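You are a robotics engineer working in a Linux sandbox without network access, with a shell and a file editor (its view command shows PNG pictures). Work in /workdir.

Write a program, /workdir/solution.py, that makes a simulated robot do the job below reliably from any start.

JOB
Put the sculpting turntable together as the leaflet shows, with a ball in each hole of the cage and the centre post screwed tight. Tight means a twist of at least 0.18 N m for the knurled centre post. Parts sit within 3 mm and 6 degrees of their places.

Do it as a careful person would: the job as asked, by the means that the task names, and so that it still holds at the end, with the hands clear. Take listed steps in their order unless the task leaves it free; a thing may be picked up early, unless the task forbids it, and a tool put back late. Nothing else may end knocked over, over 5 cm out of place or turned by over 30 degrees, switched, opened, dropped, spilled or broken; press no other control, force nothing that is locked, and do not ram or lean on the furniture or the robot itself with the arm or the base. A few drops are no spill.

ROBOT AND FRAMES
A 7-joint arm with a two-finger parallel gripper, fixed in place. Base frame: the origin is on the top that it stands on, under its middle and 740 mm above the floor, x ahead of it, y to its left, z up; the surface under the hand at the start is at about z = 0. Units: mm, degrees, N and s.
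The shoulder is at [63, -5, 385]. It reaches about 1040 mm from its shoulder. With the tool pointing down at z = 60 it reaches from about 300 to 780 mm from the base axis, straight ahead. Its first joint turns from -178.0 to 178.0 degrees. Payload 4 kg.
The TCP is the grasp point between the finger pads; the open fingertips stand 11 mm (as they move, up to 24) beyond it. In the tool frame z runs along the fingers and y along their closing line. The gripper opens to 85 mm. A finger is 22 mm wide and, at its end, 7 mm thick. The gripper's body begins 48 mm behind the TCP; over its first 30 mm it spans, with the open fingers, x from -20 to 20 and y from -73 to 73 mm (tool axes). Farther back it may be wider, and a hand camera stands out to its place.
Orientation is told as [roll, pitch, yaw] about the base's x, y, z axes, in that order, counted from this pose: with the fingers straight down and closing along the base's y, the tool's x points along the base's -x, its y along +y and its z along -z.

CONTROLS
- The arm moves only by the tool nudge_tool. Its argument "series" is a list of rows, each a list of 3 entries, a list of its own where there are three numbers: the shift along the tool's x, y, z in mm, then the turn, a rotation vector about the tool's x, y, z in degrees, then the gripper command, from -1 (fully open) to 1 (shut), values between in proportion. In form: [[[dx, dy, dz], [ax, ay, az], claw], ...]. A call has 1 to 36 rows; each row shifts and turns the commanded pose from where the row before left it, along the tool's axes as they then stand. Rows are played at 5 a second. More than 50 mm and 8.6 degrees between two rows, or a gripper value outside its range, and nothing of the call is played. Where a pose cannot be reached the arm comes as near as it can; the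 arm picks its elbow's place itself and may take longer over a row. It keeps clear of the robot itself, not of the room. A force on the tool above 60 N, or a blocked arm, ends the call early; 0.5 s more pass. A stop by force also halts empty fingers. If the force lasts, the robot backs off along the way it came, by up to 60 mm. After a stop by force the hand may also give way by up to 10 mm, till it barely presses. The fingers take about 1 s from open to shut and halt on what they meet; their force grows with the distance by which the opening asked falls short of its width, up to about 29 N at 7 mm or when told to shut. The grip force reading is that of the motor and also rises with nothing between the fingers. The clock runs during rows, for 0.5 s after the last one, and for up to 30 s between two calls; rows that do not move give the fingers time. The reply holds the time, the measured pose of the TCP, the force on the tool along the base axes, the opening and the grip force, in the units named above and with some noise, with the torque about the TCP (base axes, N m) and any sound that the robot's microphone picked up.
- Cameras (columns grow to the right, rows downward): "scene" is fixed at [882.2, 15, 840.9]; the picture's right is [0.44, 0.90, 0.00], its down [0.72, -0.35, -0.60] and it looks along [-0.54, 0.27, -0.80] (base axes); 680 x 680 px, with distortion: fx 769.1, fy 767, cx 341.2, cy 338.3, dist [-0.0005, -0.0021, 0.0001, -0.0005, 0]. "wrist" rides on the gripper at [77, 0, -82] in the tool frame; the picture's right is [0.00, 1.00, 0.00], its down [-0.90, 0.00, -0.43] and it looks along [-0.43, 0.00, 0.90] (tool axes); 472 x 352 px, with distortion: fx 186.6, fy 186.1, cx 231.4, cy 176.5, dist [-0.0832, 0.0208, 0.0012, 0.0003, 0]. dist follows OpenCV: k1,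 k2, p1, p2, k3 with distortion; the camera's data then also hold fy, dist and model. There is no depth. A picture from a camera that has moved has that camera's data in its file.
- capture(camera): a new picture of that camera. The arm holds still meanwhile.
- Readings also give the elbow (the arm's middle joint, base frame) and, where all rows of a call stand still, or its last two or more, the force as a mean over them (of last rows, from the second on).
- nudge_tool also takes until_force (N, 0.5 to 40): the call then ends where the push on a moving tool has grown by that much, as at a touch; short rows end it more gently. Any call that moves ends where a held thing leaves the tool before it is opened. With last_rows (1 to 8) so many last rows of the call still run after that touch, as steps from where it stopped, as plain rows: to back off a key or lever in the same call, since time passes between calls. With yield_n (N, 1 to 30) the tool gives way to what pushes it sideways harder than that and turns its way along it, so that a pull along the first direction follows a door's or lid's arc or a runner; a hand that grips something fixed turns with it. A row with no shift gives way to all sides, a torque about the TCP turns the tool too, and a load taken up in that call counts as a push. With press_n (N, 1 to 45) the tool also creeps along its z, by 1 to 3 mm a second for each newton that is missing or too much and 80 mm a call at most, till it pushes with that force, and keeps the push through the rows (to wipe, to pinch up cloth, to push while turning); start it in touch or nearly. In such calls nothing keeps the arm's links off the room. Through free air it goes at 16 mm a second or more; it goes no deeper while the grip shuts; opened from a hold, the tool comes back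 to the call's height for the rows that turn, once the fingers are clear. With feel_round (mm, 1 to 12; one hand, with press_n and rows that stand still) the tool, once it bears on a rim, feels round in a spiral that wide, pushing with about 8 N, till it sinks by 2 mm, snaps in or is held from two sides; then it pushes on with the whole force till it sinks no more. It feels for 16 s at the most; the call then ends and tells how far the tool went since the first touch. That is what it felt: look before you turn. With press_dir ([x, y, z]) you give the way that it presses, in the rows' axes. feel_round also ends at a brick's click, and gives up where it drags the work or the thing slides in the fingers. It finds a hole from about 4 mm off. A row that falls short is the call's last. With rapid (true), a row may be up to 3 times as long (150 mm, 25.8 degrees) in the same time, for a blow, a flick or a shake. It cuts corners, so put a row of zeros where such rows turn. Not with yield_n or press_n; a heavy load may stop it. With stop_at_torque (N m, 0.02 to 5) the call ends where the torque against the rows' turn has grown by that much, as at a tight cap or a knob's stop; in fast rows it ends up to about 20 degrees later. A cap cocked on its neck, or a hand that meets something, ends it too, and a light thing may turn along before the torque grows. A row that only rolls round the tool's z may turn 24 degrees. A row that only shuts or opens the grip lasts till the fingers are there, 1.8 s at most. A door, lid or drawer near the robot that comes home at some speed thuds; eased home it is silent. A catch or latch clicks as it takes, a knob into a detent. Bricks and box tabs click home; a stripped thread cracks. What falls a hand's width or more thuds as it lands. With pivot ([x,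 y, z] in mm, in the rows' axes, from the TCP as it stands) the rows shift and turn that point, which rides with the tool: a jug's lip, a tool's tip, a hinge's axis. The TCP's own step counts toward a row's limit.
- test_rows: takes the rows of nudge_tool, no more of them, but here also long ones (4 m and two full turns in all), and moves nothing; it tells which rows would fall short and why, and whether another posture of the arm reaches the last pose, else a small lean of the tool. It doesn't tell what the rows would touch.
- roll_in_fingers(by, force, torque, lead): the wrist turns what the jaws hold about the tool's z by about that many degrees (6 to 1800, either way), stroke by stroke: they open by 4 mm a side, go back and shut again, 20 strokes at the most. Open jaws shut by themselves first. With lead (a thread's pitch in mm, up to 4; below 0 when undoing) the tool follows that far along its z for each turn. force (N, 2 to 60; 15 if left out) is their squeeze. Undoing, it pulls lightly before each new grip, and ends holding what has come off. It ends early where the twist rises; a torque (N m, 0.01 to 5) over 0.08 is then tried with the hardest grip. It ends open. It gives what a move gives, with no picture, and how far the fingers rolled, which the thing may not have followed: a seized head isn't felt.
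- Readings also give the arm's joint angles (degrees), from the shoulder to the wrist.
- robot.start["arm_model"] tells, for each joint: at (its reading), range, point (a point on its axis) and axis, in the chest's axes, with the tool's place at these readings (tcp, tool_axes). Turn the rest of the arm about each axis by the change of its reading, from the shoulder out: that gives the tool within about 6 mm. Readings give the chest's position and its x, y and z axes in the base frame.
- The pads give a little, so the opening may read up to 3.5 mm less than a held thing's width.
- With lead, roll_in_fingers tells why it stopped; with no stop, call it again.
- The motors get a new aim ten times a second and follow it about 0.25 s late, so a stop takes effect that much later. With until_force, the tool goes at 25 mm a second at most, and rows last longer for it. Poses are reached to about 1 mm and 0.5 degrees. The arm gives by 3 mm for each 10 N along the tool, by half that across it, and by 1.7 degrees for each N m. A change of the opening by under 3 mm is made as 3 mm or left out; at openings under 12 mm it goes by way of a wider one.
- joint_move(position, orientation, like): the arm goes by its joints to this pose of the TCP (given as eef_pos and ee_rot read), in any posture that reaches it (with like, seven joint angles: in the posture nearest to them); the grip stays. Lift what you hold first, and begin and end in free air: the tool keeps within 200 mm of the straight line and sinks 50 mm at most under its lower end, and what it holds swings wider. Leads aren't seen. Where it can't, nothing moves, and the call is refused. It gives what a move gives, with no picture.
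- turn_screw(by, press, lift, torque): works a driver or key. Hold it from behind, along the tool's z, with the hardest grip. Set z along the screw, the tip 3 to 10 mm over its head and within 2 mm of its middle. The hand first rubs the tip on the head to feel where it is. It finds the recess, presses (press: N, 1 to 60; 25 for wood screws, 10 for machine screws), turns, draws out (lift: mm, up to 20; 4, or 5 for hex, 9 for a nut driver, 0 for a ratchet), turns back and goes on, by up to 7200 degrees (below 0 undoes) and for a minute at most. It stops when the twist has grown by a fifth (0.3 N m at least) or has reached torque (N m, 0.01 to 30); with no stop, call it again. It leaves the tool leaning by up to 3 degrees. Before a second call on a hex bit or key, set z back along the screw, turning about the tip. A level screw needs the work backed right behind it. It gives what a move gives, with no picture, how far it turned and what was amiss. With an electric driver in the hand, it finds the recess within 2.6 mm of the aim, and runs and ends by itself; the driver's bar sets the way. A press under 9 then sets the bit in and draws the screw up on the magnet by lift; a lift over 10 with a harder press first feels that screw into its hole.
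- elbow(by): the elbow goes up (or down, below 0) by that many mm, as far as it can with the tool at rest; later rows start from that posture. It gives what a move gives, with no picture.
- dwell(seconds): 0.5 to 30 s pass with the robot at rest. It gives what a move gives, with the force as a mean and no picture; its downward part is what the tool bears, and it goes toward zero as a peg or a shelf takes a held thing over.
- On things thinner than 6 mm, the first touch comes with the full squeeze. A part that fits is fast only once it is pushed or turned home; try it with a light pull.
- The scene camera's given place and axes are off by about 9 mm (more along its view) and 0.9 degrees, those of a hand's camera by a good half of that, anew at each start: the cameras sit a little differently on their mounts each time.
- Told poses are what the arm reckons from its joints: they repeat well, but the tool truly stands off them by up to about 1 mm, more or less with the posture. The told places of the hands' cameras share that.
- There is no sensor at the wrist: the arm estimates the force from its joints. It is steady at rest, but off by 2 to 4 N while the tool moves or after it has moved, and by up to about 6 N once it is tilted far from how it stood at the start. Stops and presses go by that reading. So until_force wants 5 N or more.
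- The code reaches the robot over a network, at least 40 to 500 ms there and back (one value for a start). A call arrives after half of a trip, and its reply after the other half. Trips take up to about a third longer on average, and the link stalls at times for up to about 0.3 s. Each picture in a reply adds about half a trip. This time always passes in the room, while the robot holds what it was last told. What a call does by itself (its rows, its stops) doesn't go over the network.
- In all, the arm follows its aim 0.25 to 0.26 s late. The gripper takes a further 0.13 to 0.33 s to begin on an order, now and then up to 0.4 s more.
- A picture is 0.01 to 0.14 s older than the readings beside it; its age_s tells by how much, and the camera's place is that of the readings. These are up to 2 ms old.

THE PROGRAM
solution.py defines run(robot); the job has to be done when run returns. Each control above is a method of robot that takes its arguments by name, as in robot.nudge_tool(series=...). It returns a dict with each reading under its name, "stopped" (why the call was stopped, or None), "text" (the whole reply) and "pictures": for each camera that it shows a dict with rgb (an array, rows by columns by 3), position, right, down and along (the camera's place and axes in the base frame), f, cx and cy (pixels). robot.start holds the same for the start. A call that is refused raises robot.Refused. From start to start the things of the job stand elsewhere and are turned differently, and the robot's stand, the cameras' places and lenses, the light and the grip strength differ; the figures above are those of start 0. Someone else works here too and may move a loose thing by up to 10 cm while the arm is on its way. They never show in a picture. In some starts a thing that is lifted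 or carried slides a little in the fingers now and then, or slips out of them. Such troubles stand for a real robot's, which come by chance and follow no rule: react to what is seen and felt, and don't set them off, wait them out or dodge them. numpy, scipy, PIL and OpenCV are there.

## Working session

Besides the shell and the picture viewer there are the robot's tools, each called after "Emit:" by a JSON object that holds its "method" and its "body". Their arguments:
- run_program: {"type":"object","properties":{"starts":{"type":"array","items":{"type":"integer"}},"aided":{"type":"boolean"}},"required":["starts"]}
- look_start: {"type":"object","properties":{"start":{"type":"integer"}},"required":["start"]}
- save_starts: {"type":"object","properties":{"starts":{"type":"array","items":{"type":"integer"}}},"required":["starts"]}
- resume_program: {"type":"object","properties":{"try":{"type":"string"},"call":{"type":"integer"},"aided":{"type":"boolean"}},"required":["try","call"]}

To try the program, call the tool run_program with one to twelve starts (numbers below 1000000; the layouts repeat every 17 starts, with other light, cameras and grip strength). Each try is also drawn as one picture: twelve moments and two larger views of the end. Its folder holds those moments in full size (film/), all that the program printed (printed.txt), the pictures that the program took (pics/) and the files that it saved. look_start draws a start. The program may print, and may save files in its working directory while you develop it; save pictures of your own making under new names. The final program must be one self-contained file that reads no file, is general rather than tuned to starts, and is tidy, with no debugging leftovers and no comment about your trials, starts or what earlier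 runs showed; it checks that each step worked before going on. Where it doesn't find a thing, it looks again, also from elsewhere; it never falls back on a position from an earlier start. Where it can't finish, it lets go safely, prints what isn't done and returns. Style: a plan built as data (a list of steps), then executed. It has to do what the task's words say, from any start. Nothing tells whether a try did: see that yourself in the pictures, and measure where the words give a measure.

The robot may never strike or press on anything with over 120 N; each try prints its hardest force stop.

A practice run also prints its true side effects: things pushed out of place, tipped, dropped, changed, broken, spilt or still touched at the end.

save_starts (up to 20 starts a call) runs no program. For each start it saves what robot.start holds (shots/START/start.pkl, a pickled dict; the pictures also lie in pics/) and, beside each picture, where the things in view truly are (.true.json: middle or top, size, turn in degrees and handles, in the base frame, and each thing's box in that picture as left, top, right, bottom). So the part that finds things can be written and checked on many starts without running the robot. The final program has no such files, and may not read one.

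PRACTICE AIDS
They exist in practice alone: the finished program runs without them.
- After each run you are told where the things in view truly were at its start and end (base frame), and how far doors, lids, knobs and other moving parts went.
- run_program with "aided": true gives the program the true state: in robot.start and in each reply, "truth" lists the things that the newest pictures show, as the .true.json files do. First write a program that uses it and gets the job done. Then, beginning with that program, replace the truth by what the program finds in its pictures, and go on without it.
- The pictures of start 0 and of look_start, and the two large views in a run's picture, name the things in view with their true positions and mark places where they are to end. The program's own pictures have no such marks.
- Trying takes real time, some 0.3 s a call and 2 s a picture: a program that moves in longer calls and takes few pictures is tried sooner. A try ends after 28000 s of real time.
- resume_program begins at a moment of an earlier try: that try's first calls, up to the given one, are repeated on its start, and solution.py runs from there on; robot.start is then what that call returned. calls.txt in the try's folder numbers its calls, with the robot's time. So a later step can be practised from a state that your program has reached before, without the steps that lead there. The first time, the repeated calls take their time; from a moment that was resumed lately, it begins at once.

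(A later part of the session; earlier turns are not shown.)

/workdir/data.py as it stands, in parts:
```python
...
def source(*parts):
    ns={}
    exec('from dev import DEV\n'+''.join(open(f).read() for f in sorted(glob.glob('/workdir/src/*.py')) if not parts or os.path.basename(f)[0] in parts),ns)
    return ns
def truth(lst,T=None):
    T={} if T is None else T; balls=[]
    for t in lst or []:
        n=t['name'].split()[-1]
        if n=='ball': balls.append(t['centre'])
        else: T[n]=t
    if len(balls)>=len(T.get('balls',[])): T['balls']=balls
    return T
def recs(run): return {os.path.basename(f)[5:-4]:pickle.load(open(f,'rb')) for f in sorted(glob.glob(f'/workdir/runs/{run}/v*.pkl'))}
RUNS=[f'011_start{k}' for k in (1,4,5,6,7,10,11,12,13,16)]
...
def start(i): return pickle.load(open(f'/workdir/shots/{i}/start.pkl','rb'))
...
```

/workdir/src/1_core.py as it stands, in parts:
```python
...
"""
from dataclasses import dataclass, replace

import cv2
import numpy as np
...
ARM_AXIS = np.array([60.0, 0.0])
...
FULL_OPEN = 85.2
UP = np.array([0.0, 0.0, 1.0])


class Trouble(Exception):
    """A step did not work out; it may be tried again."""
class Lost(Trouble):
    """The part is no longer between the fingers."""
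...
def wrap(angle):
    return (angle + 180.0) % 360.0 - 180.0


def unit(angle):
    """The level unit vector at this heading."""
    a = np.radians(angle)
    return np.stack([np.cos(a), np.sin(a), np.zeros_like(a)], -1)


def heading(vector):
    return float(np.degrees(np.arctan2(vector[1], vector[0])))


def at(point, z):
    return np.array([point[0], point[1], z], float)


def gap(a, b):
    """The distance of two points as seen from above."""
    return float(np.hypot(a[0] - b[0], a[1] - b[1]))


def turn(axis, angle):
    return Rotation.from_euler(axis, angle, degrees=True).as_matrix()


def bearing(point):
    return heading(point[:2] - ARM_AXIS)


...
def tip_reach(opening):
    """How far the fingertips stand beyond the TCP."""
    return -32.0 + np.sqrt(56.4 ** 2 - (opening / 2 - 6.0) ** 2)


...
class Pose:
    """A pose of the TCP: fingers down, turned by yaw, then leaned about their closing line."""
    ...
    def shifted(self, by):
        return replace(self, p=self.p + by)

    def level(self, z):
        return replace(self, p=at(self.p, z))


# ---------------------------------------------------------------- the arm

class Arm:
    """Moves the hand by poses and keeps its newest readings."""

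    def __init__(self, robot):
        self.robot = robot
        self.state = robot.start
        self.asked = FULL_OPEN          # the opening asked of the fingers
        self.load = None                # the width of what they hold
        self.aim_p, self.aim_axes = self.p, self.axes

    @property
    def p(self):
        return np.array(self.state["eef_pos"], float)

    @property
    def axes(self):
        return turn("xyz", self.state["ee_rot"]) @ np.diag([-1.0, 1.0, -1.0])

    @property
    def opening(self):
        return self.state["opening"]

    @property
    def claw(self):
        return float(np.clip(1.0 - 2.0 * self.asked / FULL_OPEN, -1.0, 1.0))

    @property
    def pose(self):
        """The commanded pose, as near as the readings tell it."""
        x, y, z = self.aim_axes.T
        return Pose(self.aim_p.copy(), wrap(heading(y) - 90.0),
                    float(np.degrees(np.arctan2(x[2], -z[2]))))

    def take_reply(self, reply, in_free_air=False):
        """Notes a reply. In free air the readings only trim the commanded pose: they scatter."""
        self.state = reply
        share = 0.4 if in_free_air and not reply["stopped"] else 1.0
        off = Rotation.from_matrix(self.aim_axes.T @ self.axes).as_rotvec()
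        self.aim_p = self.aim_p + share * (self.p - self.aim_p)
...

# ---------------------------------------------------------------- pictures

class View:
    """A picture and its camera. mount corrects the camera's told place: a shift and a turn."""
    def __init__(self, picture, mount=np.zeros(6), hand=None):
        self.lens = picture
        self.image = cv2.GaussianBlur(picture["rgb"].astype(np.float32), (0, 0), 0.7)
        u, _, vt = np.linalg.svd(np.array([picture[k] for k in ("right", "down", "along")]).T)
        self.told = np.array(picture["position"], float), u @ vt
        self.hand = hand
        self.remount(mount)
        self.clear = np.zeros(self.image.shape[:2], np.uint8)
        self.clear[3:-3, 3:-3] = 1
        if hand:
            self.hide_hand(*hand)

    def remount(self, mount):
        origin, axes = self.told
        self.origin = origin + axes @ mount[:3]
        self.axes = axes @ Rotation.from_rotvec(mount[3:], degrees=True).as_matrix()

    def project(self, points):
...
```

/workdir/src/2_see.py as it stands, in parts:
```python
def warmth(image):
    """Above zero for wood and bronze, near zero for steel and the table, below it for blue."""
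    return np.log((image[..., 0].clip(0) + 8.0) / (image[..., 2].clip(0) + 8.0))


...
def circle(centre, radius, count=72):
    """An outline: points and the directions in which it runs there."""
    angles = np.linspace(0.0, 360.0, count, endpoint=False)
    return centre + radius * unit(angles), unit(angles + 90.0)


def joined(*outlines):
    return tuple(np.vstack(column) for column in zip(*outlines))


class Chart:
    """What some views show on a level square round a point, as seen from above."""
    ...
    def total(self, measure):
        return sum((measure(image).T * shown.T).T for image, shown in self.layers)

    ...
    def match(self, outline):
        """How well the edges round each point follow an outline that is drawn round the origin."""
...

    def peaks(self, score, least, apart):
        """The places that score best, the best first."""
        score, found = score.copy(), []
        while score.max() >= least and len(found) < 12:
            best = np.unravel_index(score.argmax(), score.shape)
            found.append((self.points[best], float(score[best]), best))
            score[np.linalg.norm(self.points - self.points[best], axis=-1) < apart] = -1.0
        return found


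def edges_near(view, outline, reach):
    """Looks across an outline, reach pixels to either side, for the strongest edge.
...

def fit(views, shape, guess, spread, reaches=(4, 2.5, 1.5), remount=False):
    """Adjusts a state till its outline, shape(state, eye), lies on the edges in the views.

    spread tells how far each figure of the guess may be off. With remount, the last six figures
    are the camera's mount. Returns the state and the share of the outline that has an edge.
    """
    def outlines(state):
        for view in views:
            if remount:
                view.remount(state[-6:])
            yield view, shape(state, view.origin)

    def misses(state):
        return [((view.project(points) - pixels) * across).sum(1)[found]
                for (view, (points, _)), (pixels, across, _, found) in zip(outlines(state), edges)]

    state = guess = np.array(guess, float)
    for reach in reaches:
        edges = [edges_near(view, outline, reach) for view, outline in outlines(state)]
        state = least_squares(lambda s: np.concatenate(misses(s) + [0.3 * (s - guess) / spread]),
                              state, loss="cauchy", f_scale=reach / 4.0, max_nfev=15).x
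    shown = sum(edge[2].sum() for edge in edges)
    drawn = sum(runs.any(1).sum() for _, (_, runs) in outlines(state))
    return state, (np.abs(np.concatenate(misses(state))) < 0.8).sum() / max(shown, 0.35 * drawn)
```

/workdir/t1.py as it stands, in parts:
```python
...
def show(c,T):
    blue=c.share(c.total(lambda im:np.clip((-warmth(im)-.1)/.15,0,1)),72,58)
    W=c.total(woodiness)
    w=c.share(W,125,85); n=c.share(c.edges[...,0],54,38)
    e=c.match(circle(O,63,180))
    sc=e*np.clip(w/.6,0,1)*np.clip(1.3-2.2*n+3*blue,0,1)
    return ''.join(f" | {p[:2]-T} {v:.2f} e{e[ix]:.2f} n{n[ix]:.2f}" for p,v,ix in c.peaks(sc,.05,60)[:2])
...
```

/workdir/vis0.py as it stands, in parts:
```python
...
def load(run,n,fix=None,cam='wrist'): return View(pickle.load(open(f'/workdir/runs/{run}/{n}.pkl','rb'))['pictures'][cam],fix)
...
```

```bash
cd /workdir && python3 - <<'E'
s=open('src/1_core.py').read()
a=s.index('# ---------------------------------------------------------------- the arm')
b=s.index('# ---------------------------------------------------------------- pictures')
head=s[:a]; tail=s[b:]
head=head.replace('from dataclasses import dataclass, replace\n','from dataclasses import dataclass, replace\nfrom typing import Callable\n')
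head=head.replace('UP = np.array([0.0, 0.0, 1.0])\n','UP = np.array([0.0, 0.0, 1.0])\nORIGIN = np.zeros(3)\n')
head=head.replace('''        return replace(self, p=at(self.p, z))

''','''        return replace(self, p=at(self.p, z))

    def backed(self, by):
        """This pose, drawn back along the fingers."""
        return self.shifted(-by * self.axes[:, 2])


def way(start, goal, speed, last_joint=None):
    """Poses from the start to the goal, five a second, swinging round the arm's own axis."""
    ends = np.array([[gap(q.p, ARM_AXIS), bearing(q.p), q.p[2], q.twist, q.lean]
                     for q in (start, goal)])
    if abs(wrap(goal.twist - start.twist)) < 20.0:
        ends[0, 3] = goal.twist - wrap(goal.twist - start.twist)
    elif last_joint is not None:
        ends[0, 3] = last_joint + wrap(start.twist - last_joint)
    span = ends[1] - ends[0]
    length = np.linalg.norm([span[0], np.radians(span[1]) * ends[:, 0].max(), span[2]])
    angle = np.hypot(span[1] + span[3], span[4])
    count = int(np.ceil(max(5.0 * length / speed, angle / min(8.0, 3.0 + speed / 30), 1)))
    steps = np.ones(count) if count < 4 else np.r_[0.3, 0.7, np.ones(count - 2), 0.7, 0.3]
    poses = []
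    for share in np.cumsum(steps) / steps.sum():
        radius, swing, z, twist, lean = ends[0] + share * span
        poses.append(Pose(at(ARM_AXIS, z) + radius * unit(swing), swing + twist - 180.0, lean))
    return poses

''')
arm='''# ---------------------------------------------------------------- the arm

class Arm:
    """Moves the hand by poses and keeps its newest readings."""

    def __init__(self, robot):
        self.robot = robot
        self.state = robot.start
        self.asked = FULL_OPEN          # the opening asked of the fingers
        self.load = None                # the width of what they hold
        self.aim_p, self.aim_axes = self.p, self.axes

    @property
    def p(self):
        return np.array(self.state["eef_pos"], float)

    @property
    def axes(self):
        return turn("xyz", self.state["ee_rot"]) @ np.diag([-1.0, 1.0, -1.0])

    @property
    def opening(self):
        return self.state["opening"]

    @property
    def claw(self):
        return float(np.clip(1.0 - 2.0 * self.asked / FULL_OPEN, -1.0, 1.0))

    @property
    def pose(self):
        """The commanded pose, as near as the readings tell it."""
        x, y, z = self.aim_axes.T
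        return Pose(self.aim_p.copy(), wrap(heading(y) - 90.0),
                    float(np.degrees(np.arctan2(x[2], -z[2]))))

    def take_reply(self, reply, in_free_air=False):
        """Notes a reply. In free air the readings only trim the commanded pose: they scatter."""
        self.state = reply
        share = 0.4 if in_free_air and not reply["stopped"] else 1.0
        off = Rotation.from_matrix(self.aim_axes.T @ self.axes).as_rotvec()
        self.aim_p = self.aim_p + share * (self.p - self.aim_p)
        self.aim_axes = self.aim_axes @ Rotation.from_rotvec(share * off).as_matrix()
        DEV.reply(self)  #dev
        if self.load is not None and self.opening < 0.6 * self.load:
            self.load = None
            raise Lost("the part slipped out of the fingers")
        return reply["stopped"]

    def wait(self, seconds):
        self.take_reply(self.robot.dwell(seconds=seconds), True)

    def rows(self, poses):
        p, axes, rows = self.aim_p, self.aim_axes, []
        for pose in poses:
            spin = Rotation.from_matrix(axes.T @ pose.axes).as_rotvec(degrees=True)
            rows.append([(axes.T @ (pose.p - p)).tolist(), spin.tolist(), self.claw])
            p, axes = pose.p, pose.axes
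        return rows

    def play(self, poses, **options):
        """Runs through the poses; returns why the arm stopped early, or None."""
        for first in range(0, len(poses), 36):
            batch = poses[first:first + 36]
            reply = self.robot.nudge_tool(series=self.rows(batch), **options)
            self.aim_p, self.aim_axes = batch[-1].p, batch[-1].axes
            if self.take_reply(reply, np.linalg.norm(batch[-1].p - reply["eef_pos"]) < 3.0):
                return reply["stopped"]
        return None

    def move(self, goal, speed=220.0):
        """Goes to a pose through free air."""
        stopped = None
        for _ in range(4):
            askew = Rotation.from_matrix(self.axes.T @ goal.axes).magnitude()
            if np.linalg.norm(self.p - goal.p) < 2.5 and askew < 0.03:
                return
            if stopped and "force" in stopped:
                break
            stopped = self.play(way(self.pose, goal, speed, self.state["joint angles"][6]))
            if stopped and self.load:
                self.wait(1.0)
        raise Trouble(f"the hand did not get to {goal.p.round()}: {stopped}")

    def settle(self, goal, within=0.45):
        """Trims the hand's place over a target."""
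        self.move(goal, 60.0)
        for _ in range(4):
            if gap(self.p, goal.p) <= within:
                return
            self.play([goal])

    def feel(self, goal, speed=15.0, force=7.0):
        """Goes toward a pose till something is touched; returns how much of the way is left."""
        left = np.inf
        while True:
            stopped = self.play(way(self.pose, goal, speed), until_force=force)
            before, left = left, float(np.linalg.norm(goal.p - self.p))
            if not stopped or left < 3.5 or before - left < 1.5:
                return left

    def fingers(self, opening, shift=ORIGIN):
        """Opens or shuts the fingers, shifting the hand a little meanwhile."""
        if abs(opening - self.asked) < 1.0:
            return
        self.load, self.asked = None, opening
        self.play([self.pose.shifted(shift)] * (6 if shift.any() else 1))
        if opening > 0 and abs(self.opening - opening) > 4.0:
            self.wait(1.0)

    def grip(self, width, slack=3.0):
        """Shuts the fingers on something of this width."""
        self.fingers(0.0)
        if abs(self.opening - width) > slack:
            self.wait(0.5)
        if abs(self.opening - width) > slack:
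            raise Trouble(f"the fingers closed on {self.opening} mm, not on {width} mm")
        self.load = width


'''
tail=tail.replace('''        self.hand = hand
        self.remount(mount)''','''        self.hand = hand  #dev
        self.remount(mount)''')
open('src/1_core.py','w').write(head+arm+tail)

s=open('src/2_see.py').read()
s=s.replace('''    def peaks(self, score, least, apart):''','''    def clutter(self, radius):
        """How thickly edges of all directions lie round each point; a single line counts little."""
        edges = [self.share(self.edges[..., k], radius) for k in range(3)]
        return edges[0] - np.hypot(edges[1], edges[2])

    def peaks(self, score, least, apart):''')
s=s.replace('''            found.append((self.points[best], float(score[best]), best))''','''            found.append((float(score[best]), self.points[best]))''')
s=s.replace('''"""The places that score best, the best first."""''','''"""The scores and points that stand out, the best first."""''')
a=s.index('def fit(')
s=s[:a]+'''def fit(views, shape, guess, spread, reaches=(3, 2, 1.5), remount=False):
    """Adjusts some figures till their outline, shape(figures, eye), lies on the views' edges.

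    spread tells how far each figure of the guess may be off. With remount, the last six figures
    are the camera's mount. Returns the figures and the share of the outline that has an edge.
    """
    guess, spread = np.array(guess, float), np.array(spread, float)

    def outlines(change):
        figures = guess + change @ ways
        for view in views:
            if remount:
                view.remount(figures[-6:])
            yield view, shape(figures, view.origin)

    def misses(change):
        return [((view.project(points) - pixels) * across).sum(1)[found]
                for (view, (points, _)), (pixels, across, _, found) in zip(outlines(change), edges)]

    ways = np.diag(spread)[spread > 0]
    change = np.zeros(len(ways))
    for reach in reaches:
        edges = [edges_near(view, outline, reach) for view, outline in outlines(change)]
        change = least_squares(lambda c: np.concatenate(misses(c) + [0.3 * c]), change,
                               loss="cauchy", f_scale=reach / 4.0, max_nfev=15).x
    shown = sum(edge[2].sum() for edge in edges)
    whole = sum(runs.any(1).sum() for _, (_, runs) in outlines(change))
    hits = (np.abs(np.concatenate(misses(change))) < 0.8).sum()
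    return guess + change @ ways, hits / max(shown, 0.35 * whole)


# ---------------------------------------------------------------- the parts
#
# A part's "lie" is six figures: the middle of its underside, the heading and the tilt of its
# axis, and its spin about that axis. Outlines are drawn in the part's own frame.

HOLE_CIRCLE = 46.0                  # the radius on which the cage's six holes lie
HEAD_RADIUS, HEAD_HEIGHT = 15.3, 13.5


def rim(height, radius, eye, count=72):
    """The top edge of a disc, as far as it stands out against what lies behind."""
    points, runs = circle(height * UP, radius, count)
    facing = ((points - height * UP) * (eye - points)).sum(1) / radius
    return points, runs * (facing < 0.25 * (eye[2] - height))[:, None]


def cage_holes(height, spin=0.0, count=12):
    return joined(*[circle(height * UP + HOLE_CIRCLE * unit(spin + 60.0 * k), 9.5, count)
                    for k in range(6)])


def foot_outline(eye):
    return circle(22.5 * UP, 62.25)


def cage_outline(eye):
    return joined(rim(6.2, 63.3, eye), cage_holes(6.2))


def ball_outline(eye):
    """The bright cap in which a ball mirrors the room; the rest of it mirrors what it lies on."""
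    return circle(14.0 * UP, 8.0, 24)


def plate_outline(eye):
    return joined(circle(20.0 * UP, 71.9), circle(20.0 * UP, 20.7, 24))


def bush_outline(eye):
    return joined(rim(22.5, 25.7, eye, 48), circle(22.5 * UP, 3.9, 12))


def post_outline(eye):
    far = np.hypot(eye[0], eye[1])
    out, side = unit(heading(eye)), unit(heading(eye) + 90.0)
    along = np.r_[np.linspace(1.5, 12.0, 6), np.linspace(19.0, 68.0, 24)]
    radius = np.interp(along, (HEAD_HEIGHT, 14.0, 60.0, 70.0), (HEAD_RADIUS, 4.6, 4.6, 2.5))[:, None]
    above = along - HEAD_HEIGHT
    hidden = (above > 0) & (above * (far - HEAD_RADIUS) < HEAD_RADIUS * (HEAD_HEIGHT - eye[2]))
    pieces = [(np.outer(along, UP) + radius * (sign * side + out * radius / far), np.outer(~hidden, UP))
              for sign in (-1, 1)]
    angles = np.arange(-180.0, 180.0, 15.0)
    for height, open_to in ((0.0, 180.0 if eye[2] < -15.0 else 90.0),
                            (HEAD_HEIGHT, 155.0 if eye[2] > 30.0 else 90.0)):
        pieces.append((height * UP + HEAD_RADIUS * unit(heading(eye) + angles),
                       unit(heading(eye) + angles + 90.0) * (np.abs(angles) <= open_to)[:, None]))
    return joined(*pieces, (np.array([70.0 * UP] * 2), np.array([side] * 2)))


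def foot_score(chart):
    """A smooth disc with a blue rim and wood all round."""
    blue = chart.share(chart.total(lambda image: np.clip((-warmth(image) - 0.1) / 0.15, 0, 1)), 72, 58)
    smooth = np.clip(1.3 - 2.2 * chart.share(chart.edges[..., 0], 54, 38) + 3.0 * blue, 0, 1)
    wood = np.clip(chart.share(chart.total(woodiness), 125, 85) / 0.6, 0, 1)
    return chart.match(circle(ORIGIN, 63.0, 180)) * smooth * wood


def cage_score(chart):
    holes = [chart.match(cage_holes(0.0, spin, 24)) for spin in np.arange(0.0, 60.0, 4.0)]
    return np.minimum(chart.match(circle(ORIGIN, 63.3, 180)), np.max(holes, 0))


def ball_score(chart):
    bare = 1.0 - chart.share(chart.total(woodiness), 6)
    return chart.match(circle(ORIGIN, 8.0, 48)) * chart.share(chart.edges[..., 0], 6) * bare


def plate_score(chart):
    return np.minimum(chart.match(circle(ORIGIN, 71.9, 180)), chart.match(circle(ORIGIN, 20.7)))


def bush_score(chart):
    return np.minimum(chart.match(circle(ORIGIN, 25.7)), 1.3 * chart.match(circle(ORIGIN, 3.9, 24)))


def post_score(chart):
    """The knurled head, whichever way it is turned."""
    return chart.clutter(20)


@dataclass(frozen=True)
class Grip:
    """How a part is taken."""
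    width: float                # what the fingers read when they hold it
    opening: float              # their opening before and after
    along: float                # where their tips are, along the part's axis
    aside: float = 0.0          # how far the part's axis is from their middle


@dataclass(frozen=True)
class Part:
    name: str
    face: float                 # the height of the face by which it is known
    score: Callable             # how much each point of a chart looks like that face
    least: float                # the least score that is worth a closer look
    outline: Callable
    bulk: tuple                 # upright columns round it: (place along its axis, radius, height)
    seat: float                 # the height of its underside in the turntable
    grip: Grip = None

    @property
    def radius(self):
        return self.bulk[0][1]

    @property
    def height(self):
        return max(along + rise for along, _, rise in self.bulk)


FOOT = Part("foot", 22.5, foot_score, 0.5, foot_outline, ((0, 68, 22.5), (0, 14, 39), (0, 5, 72)), 12.0)
CAGE = Part("cage", 6.2, cage_score, 0.35, cage_outline, ((0, 63, 6.2), (0, 21, 16)), 34.3,
            Grip(42.4, 54.0, 9.0))
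BALL = Part("ball", 14.0, ball_score, 0.33, ball_outline, ((0, 9.5, 19),), 34.5, Grip(18.8, 32.0, 5.0))
PLATE = Part("plate", 20.0, plate_score, 0.45, plate_outline, ((0, 72, 20),), 43.3,
             Grip(53.6, 64.0, 10.5, 44.3))
BUSH = Part("bush", 22.5, bush_score, 0.5, bush_outline, ((0, 26, 22.5),), 51.4, Grip(51.6, 64.0, 14.5))
POST = Part("post", 10.0, post_score, 0.33, post_outline,
            ((7, 17, 16), (30, 10, 6), (50, 10, 6), (65, 7, 5)), 73.0, Grip(29.6, 46.0, 3.0))
PIN_GRIP, NARROW_PIN_GRIP = Grip(10.0, 28.0, 33.0), Grip(10.0, 20.0, 33.0)
SIDE_HEAD_GRIP = Grip(29.6, 42.0, 6.5)

# How far the figures of a lie may be off.
LEVEL = (10, 10, 0, 0, 0, 10)
LYING = (10, 10, 3, 20, 6, 0)
IN_HAND = (6, 6, 4, 0, 6, 10)


def lie_at(point, z, course=0.0, tilt=0.0, spin=0.0):
    return np.array([point[0], point[1], z, course, tilt, spin], float)


def frame(lie):
    return turn("ZYZ", lie[3:])


def on_axis(lie, along):
    return lie[:3] + along * frame(lie)[:, 2]


def upright(lie):
    return abs(lie[4]) < 45.0


def drawn(part, lie, eye):
    axes = frame(lie)
    points, runs = part.outline((eye - lie[:3]) @ axes)
    return lie[:3] + points @ axes.T, runs @ axes.T


def cast(outline, eye, centre):
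    """An outline as it appears from the eye on the level plane through a centre."""
    def shadow(points):
        return eye + (points - eye) * (eye[2] - centre[2]) / (eye[2] - points[:, 2:]) - centre

    points, runs = (column[outline[1].any(1)] for column in outline)
    return shadow(points), shadow(points + 0.1 * runs) - shadow(points)


def locate(part, views, guesses, slack, spread=None):
    """The lie of a part near the likeliest of some guesses, and how well it fits, from 0 to 1."""
    centre = at(guesses[0], guesses[0][2] + part.face)
    step = 1.5 if len(guesses) > 20 else 1.0
    charts = [Chart([view], centre, slack + 100.0, step) for view in views]
    points = charts[0].points
    near = np.linalg.norm(points - centre, axis=-1) <= slack
    best, lie = -1.0, guesses[0]
    for guess in guesses:
        score = sum(chart.match(cast(drawn(part, guess, view.origin), view.origin, centre))
                    for chart, view in zip(charts, views))[near] / len(views)
        if score.max() > best:
            best, lie = score.max(), guess + np.r_[points[near][score.argmax()] - centre, 0, 0, 0]
    if spread is None:
        spread = LEVEL if upright(lie) else LYING
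    lie, share = fit(views, lambda figures, eye: drawn(part, figures, eye), lie, spread)
    DEV.lie(part.name, lie, best, share)  #dev
    return lie, float(np.sqrt(max(best, 0.0) * share))


# ---------------------------------------------------------------- the bench

BOARD_HALF, BOARD_TOP = np.array([310.0, 150.0]), 12.0
TRAY_MIDDLE, TRAY_HALF, TRAY_TOP = np.array([180.0, -75.0]), np.array([67.0, 45.0]), 24.0
LEAFLET_FOOT, LEAFLET_SLOPE, LEAFLET_HALF, LEAFLET_BACK = 168.0, 62.0, 280.0, 320.0
STAND_MIDDLE, STAND_HALF, STAND_TOP = np.array([25.0, 42.0]), np.array([108.0, 176.0]), 105.0


def board_outline(figures, eye):
    corners = np.array([[1, 1, 0], [-1, 1, 0], [-1, -1, 0], [1, -1, 0]]) * np.r_[BOARD_HALF, 0.0]
    corners = at(figures, BOARD_TOP) + corners @ turn("z", figures[2]).T
    return joined(*[(np.linspace(a, b, 32)[1:-1], np.tile((b - a) / np.linalg.norm(b - a), (30, 1)))
                    for a, b in zip(corners, np.roll(corners, 1, 0))])


def hand_spheres(opening):
    """The hand and the wrist as rows of x, y, z and radius, in the tool frame."""
    half, tip = opening / 2, tip_reach(opening)
    finger = [(x, half + 3.5, tip - 4, 4) for x in (-7, 0, 7)] + [
        (-5, half + 6, tip - 15, 6), (5, half + 6, tip - 15, 6), (0, half + 9, tip - 32, 12),
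        (0, half + 18, tip - 50, 16), (0, 52, -62, 22), (0, 20, -62, 22), (62, 22, -149, 30)]
    middle = [(80, 0, -93, 28), (48, 0, -95, 26), (-44, 0, -98, 28)]
    wrist = [(0, 0, z, 50) for z in range(-115, -400, -40)]
    return np.array(finger + [(x, -y, z, r) for x, y, z, r in finger] + middle + wrist, float)


class Bench:
    """The board's own frame, with y toward the leaflet, and what is known to stand where."""

    def __init__(self, views, foot):
        chart = Chart(views, at(foot, BOARD_TOP), 480.0, 2.0)
        wood = chart.total(woodiness) > 0.5 * chart.seen
        wood = cv2.morphologyEx(wood.astype(np.uint8), cv2.MORPH_OPEN, np.ones((4, 4)))
        _, patches, sizes, _ = cv2.connectedComponentsWithStats(wood)
        if len(sizes) < 2:
            raise Trouble("the board is not in sight")
        patch = chart.points[patches == 1 + sizes[1:, cv2.CC_STAT_AREA].argmax()]
        middle, (length, width), angle = cv2.minAreaRect(patch[:, :2].astype(np.float32))
        guess = [*middle, angle if length > width else angle + 90.0]
        figures, share = fit(views, board_outline, guess, (15, 15, 3), (6, 4, 2.5, 1.5))
        DEV.note("board", np.round(guess, 1), length, width, figures.round(1), share)  #dev
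        if share < 0.35:
            raise Trouble("the board's edges are not clear")
        self.middle, self.axes = at(figures, 0.0), turn("z", figures[2])
        x, y = np.moveaxis(self.local(chart.points), -1, 0)
        light = chart.total(lambda image: image.mean(-1))
        beside = [(np.abs(x) < 150.0) & (np.abs(side * y - 250.0) < 50.0) for side in (1, -1)]
        if np.argmax([light[strip].sum() / (chart.seen[strip].sum() + 1.0) for strip in beside]):
            self.axes = self.axes @ turn("z", 180.0)
        self.loose = []                 # the parts that lie about, each with its lie
        self.built = [(FOOT, foot)]     # those that are in the turntable

    def local(self, points):
        return ((points - self.middle) @ self.axes)[..., :2]

    def point(self, x, y):
        point = self.middle + self.axes @ np.array([x, y, 0.0])
        return at(point, self.ground(point))

    def ground(self, points, margin=0.0):
        """The height of the table, the board or its tray, each taken wider by the margin."""
        local = self.local(points)
        on_board = (np.abs(local) < BOARD_HALF + margin).all(-1)
        on_tray = (np.abs(local - TRAY_MIDDLE) < TRAY_HALF + margin).all(-1)
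        return np.maximum(BOARD_TOP * on_board, TRAY_TOP * on_tray)

    def room(self, points, but=None):
        """How far points are from the leaflet, the robot's stand and the parts but one."""
        x, y = np.moveaxis(self.local(points), -1, 0)
        z, slope = points[..., 2], np.radians(LEAFLET_SLOPE)
        leaflet = np.maximum((LEAFLET_FOOT - y) * np.sin(slope) + z * np.cos(slope),
                             np.abs(x) - LEAFLET_HALF)
        stand = np.maximum((np.abs(points[..., :2] - STAND_MIDDLE) - STAND_HALF).max(-1), z - STAND_TOP)
        rooms = [leaflet, LEAFLET_BACK - y, stand]
        for part, lie in self.loose + self.built:
            for along, radius, rise in part.bulk if part is not but or part is FOOT else ():
                base = on_axis(lie, along)
                aside = np.linalg.norm(points[..., :2] - base[:2], axis=-1)
                rooms.append(np.maximum(aside - radius, z - base[2] - rise))
        return np.min(rooms, 0)

    def hand_room(self, pose, opening, but=None):
        """How far each piece of the hand is from everything."""
        spheres = hand_spheres(opening)
        points = pose.p + spheres[:, :3] @ pose.axes.T
        return np.minimum(self.room(points, but), points[:, 2] - self.ground(points, 4.0)) - spheres[:, 3]

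    def forget(self, part, near):
        """Strikes out the loose part of this kind that was nearest to a point."""
        kind = [k for k, (other, _) in enumerate(self.loose) if other is part]
        if kind:
            del self.loose[min(kind, key=lambda k: gap(self.loose[k][1], near))]

    def guesses(self, part, point):
        """The ways in which a loose part may lie at a point."""
        if part is CAGE:
            return [lie_at(point, point[2], spin=spin) for spin in np.arange(0.0, 60.0, 4.0)]
        if part is not POST:
            return [lie_at(point, point[2])]
        levels = {float(self.ground(point, margin)) for margin in (-25.0, 25.0)}
        return [lie_at(point, level + 17.0, course, tilt) for level in sorted(levels)
                for tilt in ((88.0, 101.0, 113.0) if level else (88.0, 101.0))
                for course in np.arange(0.0, 360.0, 7.5)] + [lie_at(point, level) for level in levels]

    def sightings(self, part, views, centre, half):
        """Where the views seem to show a loose part of this kind, the clearest first."""
        found = []
        levels = {BALL: (-2.5 + TRAY_TOP, BOARD_TOP, 0.0), POST: (BOARD_TOP,)}.get(part, (BOARD_TOP, 0.0))
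        for level in levels:
            chart = Chart(views, at(centre, level + part.face), half, 1.0 if part is BALL else 1.5)
            points = chart.points * (1, 1, 0)
            free = self.room(points, part) > 0.5 * part.radius
            if part is not POST:
                free &= (self.ground(points, 6.0) >= level) & (self.ground(points, -6.0) <= level + 3.0)
            found += [(score, at(point, level)) for score, point
                      in chart.peaks(part.score(chart) * free, part.least, part.radius + 10.0)]
        kept = []
        for score, point in sorted(found, key=lambda sighting: -sighting[0]):
            if all(gap(point, other) > part.radius + 10.0 for other in kept):
                kept.append(point)
                DEV.note("sighting", part.name, point.round(), round(score, 2))  #dev
        return kept

    def spot(self, part, views, centre, half):
        """The lies of the loose parts of this kind that the views show."""
        for point in self.sightings(part, views, centre, half)[:8 if part is BALL else 3]:
            lie, sure = locate(part, views, self.guesses(part, point), 25.0 if part is POST else 4.0)
            if sure > 0.4:
                yield lie
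'''
open('src/2_see.py','w').write(s)
E
cat > dev.py <<'E'
import pickle,numpy as np,time
np.set_printoptions(suppress=True,linewidth=250)
class Dev:
    log=None; k=0; truth=None; quiet=False; clock=0
    def note(s,*a):
        if s.quiet: return
        if s.log is None: s.log=open('moves.txt','w')
        print(*a,file=s.log,flush=True)
    def reply(s,arm):
        l=arm.state; s.clock=l['clock']
        s.note(' ',l['clock'],l['eef_pos'],l['ee_rot'],'F',l['contact_force'],'Tz',l['torque'][2],'op',l['opening'],'q',np.round(l['joint angles']).astype(int).tolist(),(l['stopped'] or '')[:110],*[(k,v) for k,v in l.items() if v and('sound' in k or 'hear' in k or 'micro' in k)])
    def view(s,name,reply,view,mount):
        s.k+=1; s.truth=reply.get('truth')
        pickle.dump(dict(pic=view.lens,hand=view.hand,mount=np.array(mount),truth=s.truth),open(f'v{s.k:03d}_{name}.pkl','wb'))
        s.note('view',s.k,name)
    def lie(s,name,lie,best,share):
        from scipy.spatial.transform import Rotation
        mid=lie[:3]+Rotation.from_euler('ZYZ',lie[3:],degrees=True).as_matrix()[:,2]*dict(foot=36,cage=8,ball=9.5,plate=10,bush=11.3,post=35)[name]
        T=[t for t in s.truth or [] if t['name'].endswith(name)]; out=''
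        if T:
            t=min(T,key=lambda t:np.linalg.norm(mid-t['centre'])); out=f"ERR {(mid-t['centre']).round(1)} true tilt {t['tilt']} yaw {t['yaw']}"
        s.note('lie',name,lie.round(1),f'match {best:.2f} share {share:.2f}',out)
DEV=Dev()
E
cat > t8.py <<'E'
from data import *
import time,sys
globals().update(source('1','2'))
DEV.log=open('/tmp/t8.log','w')
M=pickle.load(open('mounts.pkl','rb'))
for run in RUNS:
    R=recs(run); T={}; t=time.time()
    for k in ('high0','high1','high2','high3'): truth(R[k]['truth'],T)
    W=lambda names:[View(R[k]['pic'],M[run],hand=R[k]['hand']) for k in names]
    f=lie_at(T['foot']['centre'],12); b=Bench(W(['high0','high1','high2','high3']),f)
    out=f"{run[9:]:3} board {(b.middle-f[:3])[:2].round(1)} {heading(b.axes[:,0]):.1f}"
    DEV.truth=R['out0']['truth']+R['out2']['truth']
    for part in (CAGE,PLATE,BUSH,BALL,POST):
        L=[l for k in ('out0','out2') for l in b.spot(part,W([k]),at(R[k]['hand'][0],0),260)]
        b.loose+=[(part,l) for l in L]; out+=f" {part.name} {len(L)}"
    print(out,round(time.time()-t,1))
E
python3 t8.py; grep -v sighting /tmp/t8.log | grep -v 'lie ball' | cut -c1-150 | head -70
```

```text
1   board [-1.6 -2. ] 0.1 cage 1 plate 1 bush 1 ball 7 post 2 11.5
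4   board [ 1.7 -1.1] -0.1 cage 1 plate 1 bush 1 ball 6 post 3 14.4
5   board [ 0.6 -0.4] -0.1 cage 1 plate 1 bush 1 ball 7 post 2 16.0
6   board [0.5 0.8] 0.0 cage 1 plate 1 bush 1 ball 7 post 1 12.2
7   board [-0.6  0.6] -89.9 cage 1 plate 1 bush 1 ball 7 post 3 13.0
10  board [0.6 0.7] 0.0 cage 1 plate 1 bush 1 ball 7 post 3 11.7
11  board [ 1.7 -0.7] -0.1 cage 1 plate 1 bush 1 ball 7 post 2 11.8
12  board [ 1.6 -0.7] -0.0 cage 1 plate 1 bush 1 ball 6 post 1 9.6
13  board [1.4 0.4] -0.1 cage 1 plate 1 bush 1 ball 6 post 3 12.0
16  board [-0.3 -0.1] -0.0 cage 1 plate 1 bush 1 ball 7 post 2 12.6
board [429. 268. 180.] 300.0 622.0 [428.4 266.  180.1] 0.958904109589041
lie cage [245.  220.6  12.    0.    0.   -0.2] match 0.75 share 0.80 ERR [-0.  -2.4  0. ] true tilt 0 yaw 0.0
lie plate [634.1 331.1  12.    0.    0.    0.1] match 0.95 share 1.00 ERR [-0.9 -1.9  0. ] true tilt 0 yaw 0.0
lie bush [289.9 351.   12.    0.    0.    0. ] match 0.88 share 1.00 ERR [-0.1 -2.   0.3] true tilt 0 yaw 0.0
lie post [201.1 329.2  18.5 213.  102.8   0. ] match 0.54 share 0.80 ERR [  0.5  -3.3 -12.2] true tilt 102 yaw -146.0
lie post [679.5 198.   52.5 176.   82.9   0. ] match 0.31 share 0.67 ERR [ 472.9 -113.5   33.8] true tilt 102 yaw -146.0
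lie post [545.  123.4  14.8 196.4 117.    0. ] match 0.22 share 0.53 ERR [ 343.1 -199.4  -24.2] true tilt 102 yaw -146.0
lie post [672.3 251.8  30.5 192.2 114.    0. ] match 0.30 share 0.34 ERR [469.  -69.   -6.8] true tilt 102 yaw -146.0
board [433. 322. 180.] 304.0 618.0 [431.7 316.9 179.9] 0.95
lie cage [246.3 272.5  12.    0.    0.    0. ] match 0.92 share 0.96 ERR [ 1.3 -0.5  0. ] true tilt 0 yaw 0.0
lie plate [636.  381.9  12.    0.    0.   -0. ] match 0.94 share 1.00 ERR [ 1.  -1.1  0. ] true tilt 0 yaw 0.0
lie bush [220.5 434.3  12.    0.    0.   -0. ] match 0.93 share 1.00 ERR [ 1.5 -0.7  0.3] true tilt 0 yaw 122.0
lie post [125.7 423.8 -35.5  93.4 111.5   0. ] match 0.51 share 0.57 ERR [-17.2   3.3 -69.4] true tilt 106 yaw 92.0
lie post [117.6 496.5 -94.5   2.5 104.2   0. ] match 0.32 share 0.64 ERR [  10.5   45.  -124.1] true tilt 106 yaw 92.0
lie post [679.6 242.6  41.3 175.7  85.8   0. ] match 0.34 share 0.64 ERR [ 503.8 -207.8   22.9] true tilt 106 yaw 92.0
lie post [547.6 203.8  49.1   1.4  89.    0. ] match 0.23 share 0.54 ERR [ 441.6 -248.3   28.7] true tilt 106 yaw 92.0
lie post [694.5 287.9  74.2 179.4  91.2   0. ] match 0.29 share 0.53 ERR [ 518.5 -164.7   52.4] true tilt 106 yaw 92.0
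board [382. 320. 180.] 300.0 620.0 [380.6 317.6 179.9] 0.9517426273458445
lie cage [195.3 272.2  12.    0.    0.    0.1] match 0.83 share 0.83 ERR [ 0.3 -0.8  0. ] true tilt 0 yaw 0.0
lie plate [585.3 381.9  12.    0.    0.    0.1] match 0.94 share 1.00 ERR [ 0.3 -1.1  0. ] true tilt 0 yaw 0.0
lie bush [270.7 379.3  12.    0.    0.    8.1] match 0.78 share 1.00 ERR [-0.3 -0.7  0.3] true tilt 0 yaw 10.0
lie post [ 93.3 452.8  31.4 187.5 112.2   0. ] match 0.42 share 0.63 ERR [ 0.2 -1.4  1.1] true tilt 113 yaw 139.0
lie post [ 93.  452.8  30.6 181.8 111.    0. ] match 0.42 share 0.46 ERR [-0.7  1.8  1.1] true tilt 113 yaw 139.0
lie post [ 57.4 438.2   0.    0.    0.    0. ] match 0.35 share 0.31 ERR [ -3.6 -11.8  18. ] true tilt 113 yaw 139.0
lie post [631.4 241.5  29.5 177.1  85.4   0. ] match 0.27 share 0.57 ERR [ 535.6 -206.7   15.3] true tilt 113 yaw 139.0
lie post [517.2 195.2  46.7 179.4  85.    0. ] match 0.20 share 0.51 ERR [ 421.4 -254.4   32.8] true tilt 113 yaw 139.0
board [431. 271. 180.] 298.0 618.0 [430.5 268.8 180. ] 0.9721448467966574
lie cage [248.4 174.2  12.    0.    0.   50.6] match 0.85 share 1.00 ERR [0.4 1.2 0. ] true tilt 0 yaw 171.0
lie plate [635.1 333.9  12.    0.    0.   -0. ] match 0.96 share 1.00 ERR [0.1 0.9 0. ] true tilt 0 yaw 0.0
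lie bush [304.3 300.8  12.    0.    0.    7. ] match 0.86 share 1.00 ERR [0.3 0.8 0.3] true tilt 0 yaw -138.0
lie post [ 76.5 374.5 -17.7 265.8  93.5   0. ] match 0.57 share 0.65 ERR [-12.   -0.4 -30.8] true tilt 100 yaw 176.0
lie post [680.7 190.4  27.8 176.5  89.3   0. ] match 0.28 share 0.56 ERR [ 559.7 -147.5   17.2] true tilt 100 yaw 176.0
lie post [554.3 172.1  28.   19.7 106.3   0. ] match 0.20 share 0.42 ERR [ 500.  -156.6    7.1] true tilt 100 yaw 176.0
lie post [626.9 448.4  26.6  80.4 110.9   0. ] match 0.36 share 0.40 ERR [546.3 140.7   3.1] true tilt 100 yaw 176.0
board [ 270. -428.   90.] 616.0 296.0 [ 267.4 -429.4   90.1] 0.9119318181818182
lie cage [ 128.  -242.    12.     0.     0.    21.7] match 0.81 share 0.76 ERR [-1.  0.  0.] true tilt 0 yaw -98.0
lie plate [ 332.2 -634.5   12.     0.     0.     0.1] match 0.96 share 1.00 ERR [-0.8  0.5  0. ] true tilt 0 yaw -90.0
lie bush [ 374.  -265.6   12.     0.     0.     0.1] match 0.92 share 1.00 ERR [-1.   0.4  0.3] true tilt 0 yaw -139.0
lie post [381.5 -87.7  10.8 260.5  85.5   0. ] match 0.56 share 0.58 ERR [-1.3  2.9 -3.4] true tilt 88 yaw 82.0
lie post [ 365.5 -143.4    0.     0.     0.     0. ] match 0.40 share 0.48 ERR [-11.5 -18.4  18. ] true tilt 88 yaw 82.0
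lie post [380.8 -89.6  16.2 260.6  87.1   0. ] match 0.56 share 0.56 ERR [-1.9  0.9  1. ] true tilt 88 yaw 82.0
lie post [ 210.9 -673.5   12.     0.     0.     0. ] match 0.32 share 0.26 ERR [-166.1 -548.5   30. ] true tilt 88 yaw 82.0
lie post [ 130.3 -546.    27.3  274.5   81.9    0. ] match 0.21 share 0.44 ERR [-243.9 -455.5   15.2] true tilt 88 yaw 82.0
board [433. 273. 180.] 306.0 622.0 [430.6 268.7 180. ] 0.9459459459459459
lie cage [245.9 223.6  12.    0.    0.    0. ] match 0.88 share 0.91 ERR [0.9 0.6 0. ] true tilt 0 yaw 0.0
lie plate [635.7 333.5  12.    0.    0.   -0. ] match 0.95 share 1.00 ERR [0.7 0.5 0. ] true tilt 0 yaw 0.0
lie bush [496.5 388.   12.    0.    0.    7.9] match 0.73 share 0.98 ERR [0.5 1.  0.3] true tilt 0 yaw -146.0
lie post [115.6 405.3 -25.8 276.2 102.9   0. ] match 0.60 share 0.62 ERR [-13.7   6.4 -56.6] true tilt 102 yaw -86.0
lie post [681.3 193.2  30.5 177.7  85.7   0. ] match 0.32 share 0.69 ERR [ 513.4 -170.4   10.1] true tilt 102 yaw -86.0
lie post [569.3 150.2  55.3 176.5  79.2   0. ] match 0.20 share 0.44 ERR [ 402.  -212.7   38.9] true tilt 102 yaw -86.0
lie post [501.8 433.1   0.1 164.4 111.5   0. ] match 0.38 share 0.64 ERR [337.5  76.9 -35.7] true tilt 102 yaw -86.0
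board [428. 319. 180.] 301.99993896484375 631.9998779296875 [431.7 317.3 179.9] 0.9917808219178083
lie cage [246.3 272.3  12.    0.    0.   -0.1] match 0.83 share 1.00 ERR [ 1.3 -0.7  0. ] true tilt 0 yaw 0.0
lie plate [636.4 381.9  12.    0.    0.    1. ] match 0.96 share 1.00 ERR [ 1.4 -1.1  0. ] true tilt 0 yaw 0.0
lie bush [235.4 422.4  12.    0.    0.    0. ] match 0.88 share 1.00 ERR [ 1.4 -0.6  0.3] true tilt 0 yaw 67.0
lie post [ 82.6 360.2 -18.8  82.2 100.4   0. ] match 0.75 share 0.82 ERR [-12.7  -5.7 -36.1] true tilt 100 yaw 178.0
lie post [682.2 239.2  30.2 176.8  93.8   0. ] match 0.30 share 0.68 ERR [ 547.3 -158.8   16.9] true tilt 100 yaw 178.0
lie post [676.7 273.7  12.    0.    0.   -0. ] match 0.28 share 0.32 ERR [ 576.7 -126.3   36. ] true tilt 100 yaw 178.0
lie post [525.6 183.6  10.    0.7  90.2   0. ] match 0.24 share 0.43 ERR [ 460.6 -216.    -1.2] true tilt 100 yaw 178.0
board [381. 318. 180.] 304.0 626.0 [381.6 317.3 180. ] 0.9623655913978495
lie cage [196.  272.5  12.    0.    0.    0. ] match 0.89 share 0.95 ERR [ 1.  -0.5  0. ] true tilt 0 yaw 0.0
lie plate [586.5 382.   12.    0.    0.   -0. ] match 0.94 share 1.00 ERR [ 1.5 -1.   0. ] true tilt 0 yaw 0.0
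lie bush [262.2 407.4  12.    0.    0.    7.1] match 0.82 share 1.00 ERR [ 1.2 -0.6  0.3] true tilt 0 yaw -80.0
lie post [ 80.1 468.5  29.8 251.2 111.8   0. ] match 0.46 share 0.55 ERR [ 1.6 -1.2 -0.2] true tilt 113 yaw -157.0
lie post [610.5 277.   42.7 181.6 107.3   0. ] match 0.26 share 0.47 ERR [ 509.1 -162.9   15.3] true tilt 113 yaw -157.0
lie post [515.3 194.2  45.5 182.   89.9   0. ] match 0.19 share 0.38 ERR [ 412.3 -246.    28.6] true tilt 113 yaw -157.0
board [433. 273.   0.] 617.9998779296875 305.99993896484375 [431.4 268.4  -0.1] 0.9708994708994709
lie cage [244.9 223.9  12.    0.    0.    0.1] match 0.90 share 0.96 ERR [-0.1  0.9  0. ] true tilt 0 yaw 0.0
lie plate [635.9 333.2  12.    0.    0.   -0. ] match 0.95 share 1.00 ERR [0.9 0.2 0. ] true tilt 0 yaw 0.0
lie bush [450.  387.6  12.    0.    0.   -0. ] match 0.76 share 1.00 ERR [1.  0.6 0.3] true tilt 0 yaw -146.0
```

```bash
cd /workdir && python3 - <<'E'
s=open('src/2_see.py').read()
s=s.replace('''change = least_squares(lambda c: np.concatenate(misses(c) + [0.3 * c]), change,
                               loss="cauchy", f_scale=reach / 4.0, max_nfev=15).x''','''change = least_squares(lambda c: np.concatenate(misses(c) + [0.5 * c]), change, bounds=(-1, 1),
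                               loss="cauchy", f_scale=reach / 4.0, max_nfev=15).x''')
s=s.replace("spread tells how far each figure of the guess may be off.","spread tells how far each figure may be off at the most.")
s=s.replace("LYING = (10, 10, 3, 20, 6, 0)","LYING = (10, 10, 2, 15, 7, 0)").replace("IN_HAND = (6, 6, 4, 0, 6, 10)","IN_HAND = (12, 12, 10, 0, 20, 10)")
s=s.replace("(15, 15, 3), (6, 4","(20, 20, 4), (6, 4")
s=s.replace("free = self.room(points, part) > 0.5 * part.radius","free = self.room(points, part) > (22.0 if part is POST else 0.5 * part.radius)")
open('src/2_see.py','w').write(s)
E
python3 t8.py; grep 'post' /tmp/t8.log | cut -c1-150 | head -50; grep 'sighting ball' /tmp/t8.log | awk '{print $NF}' | tr '\n' ' '; grep 'lie ball' /tmp/t8.log | cut -c1-150 | head -16
```

```text
1   board [-1.6 -2.1] 0.1 cage 1 plate 1 bush 1 ball 7 post 0 4.8
4   board [ 1.7 -1.1] -0.1 cage 1 plate 1 bush 1 ball 6 post 1 8.1
5   board [ 0.6 -0.4] -0.1 cage 1 plate 1 bush 1 ball 7 post 0 6.8
6   board [0.5 0.8] 0.0 cage 1 plate 1 bush 1 ball 7 post 0 5.6
7   board [-0.6  0.6] -89.9 cage 1 plate 1 bush 1 ball 7 post 1 7.9
10  board [0.6 0.7] 0.0 cage 1 plate 1 bush 1 ball 7 post 0 4.9
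11  board [ 1.6 -0.7] -0.1 cage 1 plate 1 bush 1 ball 7 post 0 5.4
12  board [ 1.6 -0.7] -0.0 cage 1 plate 1 bush 1 ball 6 post 1 7.4
13  board [1.4 0.4] -0.1 cage 1 plate 1 bush 1 ball 6 post 1 8.3
16  board [-0.3 -0.1] -0.0 cage 1 plate 1 bush 1 ball 7 post 0 5.0
sighting post [140. 426.  12.] 0.61
sighting post [158. 460.  12.] 0.36
lie post [138.  420.7  15.   93.8 106.8   0. ] match 0.51 share 0.54 ERR [ -5.2   1.2 -16.1] true tilt 106 yaw 92.0
lie post [142.7 471.1  17.2   2.7 103.8   0. ] match 0.33 share 0.47 ERR [ 35.7  19.7 -12.1] true tilt 106 yaw 92.0
sighting post [ 60. 429.  12.] 0.34
lie post [ 57.5 438.2   0.    0.    0.    0. ] match 0.35 share 0.31 ERR [ -3.5 -11.8  18. ] true tilt 113 yaw 139.0
sighting post [ 371. -117.   12.] 0.4
lie post [379.8 -93.5  27.  260.3  89.9   0. ] match 0.53 share 0.55 ERR [-3.1 -3.  10. ] true tilt 88 yaw 82.0
sighting post [ 78. 459.  12.] 0.53
lie post [ 80.  468.6  29.4 251.1 111.8   0. ] match 0.46 share 0.54 ERR [ 1.5 -1.2 -0.6] true tilt 113 yaw -157.0
sighting post [186. 384.  12.] 0.6
sighting post [189. 411.  12.] 0.37
lie post [186.  377.1  29.2  83.4 110.2   0. ] match 0.48 share 0.54 ERR [ 0.8 -0.3 -2.9] true tilt 109 yaw 86.0
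lie post [181.4 388.   28.9  77.  109.4   0. ] match 0.38 share 0.31 ERR [-0.2 10.2 -2.7] true tilt 109 yaw 86.0
sighting post [866. 167.  12.] 0.33
lie post [849.5 156.3  16.9 107.7  82.4   0. ] match 0.35 share 0.33 ERR [ 650.  -220.6    1.5] true tilt 109 yaw 86.0
0.35 0.68 0.66 0.63 0.62 0.51 0.49 0.7 0.66 0.64 0.63 0.6 0.59 0.37 0.66 0.62 0.6 0.58 0.55 0.47 0.38 0.67 0.63 0.61 0.61 0.59 0.59 0.55 0.64 0.62 0.56 0.55 0.53 0.52 0.41 0.65 0.62 0.6 0.56 0.53 0.4 0.33 0.68 0.65 0.62 0.55 0.52 0.44 0.57 0.57 0.54 0.54 0.53 0.4 0.66 0.64 0.61 0.59 0.58 0.54 0.39 0.61 0.6 0.59 0.55 0.54 0.53 lie ball [189.5 329.3  12.    0.    0.   -0. ] match 0.58 share 0.58 ERR [-375.5  111.3   -9.5] true tilt 0 yaw 0.0
lie ball [654.  216.1  21.5   0.    0.   10. ] match 0.87 share 0.96 ERR [-1.  -1.9  0. ] true tilt 0 yaw 0.0
lie ball [654.3 166.4  21.5   0.    0.  -10. ] match 0.87 share 0.96 ERR [-0.7 -1.6  0. ] true tilt 0 yaw 0.0
lie ball [564.5 166.5  21.5   0.    0.  -10. ] match 0.81 share 0.88 ERR [-0.5 -1.5  0. ] true tilt 0 yaw 0.0
lie ball [609.7 166.3  21.5   0.    0.  -10. ] match 0.85 share 1.00 ERR [-0.3 -1.7  0. ] true tilt 0 yaw 0.0
lie ball [609.2 216.4  21.5   0.    0.   10. ] match 0.66 share 0.83 ERR [-0.8 -1.6  0. ] true tilt 0 yaw 0.0
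lie ball [564.  215.8  21.5   0.    0.  -10. ] match 0.68 share 0.92 ERR [-1.  -2.2  0. ] true tilt 0 yaw 0.0
lie ball [566.1 216.9  21.5   0.    0.   10. ] match 0.87 share 1.00 ERR [ 1.1 -1.1  0. ] true tilt 0 yaw 0.0
lie ball [657.1 266.9  21.5   0.    0.  -10. ] match 0.80 share 0.67 ERR [ 2.1 -1.1  0. ] true tilt 0 yaw 0.0
lie ball [610.9 266.8  21.5   0.    0.   10. ] match 0.79 share 0.88 ERR [ 0.9 -1.2  0. ] true tilt 0 yaw 0.0
lie ball [611.  216.7  21.5   0.    0.   10. ] match 0.84 share 1.00 ERR [ 1.  -1.3  0. ] true tilt 0 yaw 0.0
lie ball [655.5 216.8  21.5   0.    0.   10. ] match 0.74 share 0.67 ERR [ 0.5 -1.2  0. ] true tilt 0 yaw 0.0
lie ball [566.5 267.   21.5   0.    0.   10. ] match 0.77 share 1.00 ERR [ 1.5 -1.   0. ] true tilt 0 yaw 0.0
lie ball [ 78.6 455.7  12.    0.    0.   10. ] match 0.52 share 0.50 ERR [-436.4  187.7   -9.5] true tilt 0 yaw 0.0
lie ball [605.6 266.9  21.5   0.    0.   10. ] match 0.83 share 1.00 ERR [ 0.6 -1.1  0. ] true tilt 0 yaw 0.0
lie ball [561.  266.9  21.5   0.    0.  -10. ] match 0.79 share 1.00 ERR [ 1.  -1.1  0. ] true tilt 0 yaw 0.0
```

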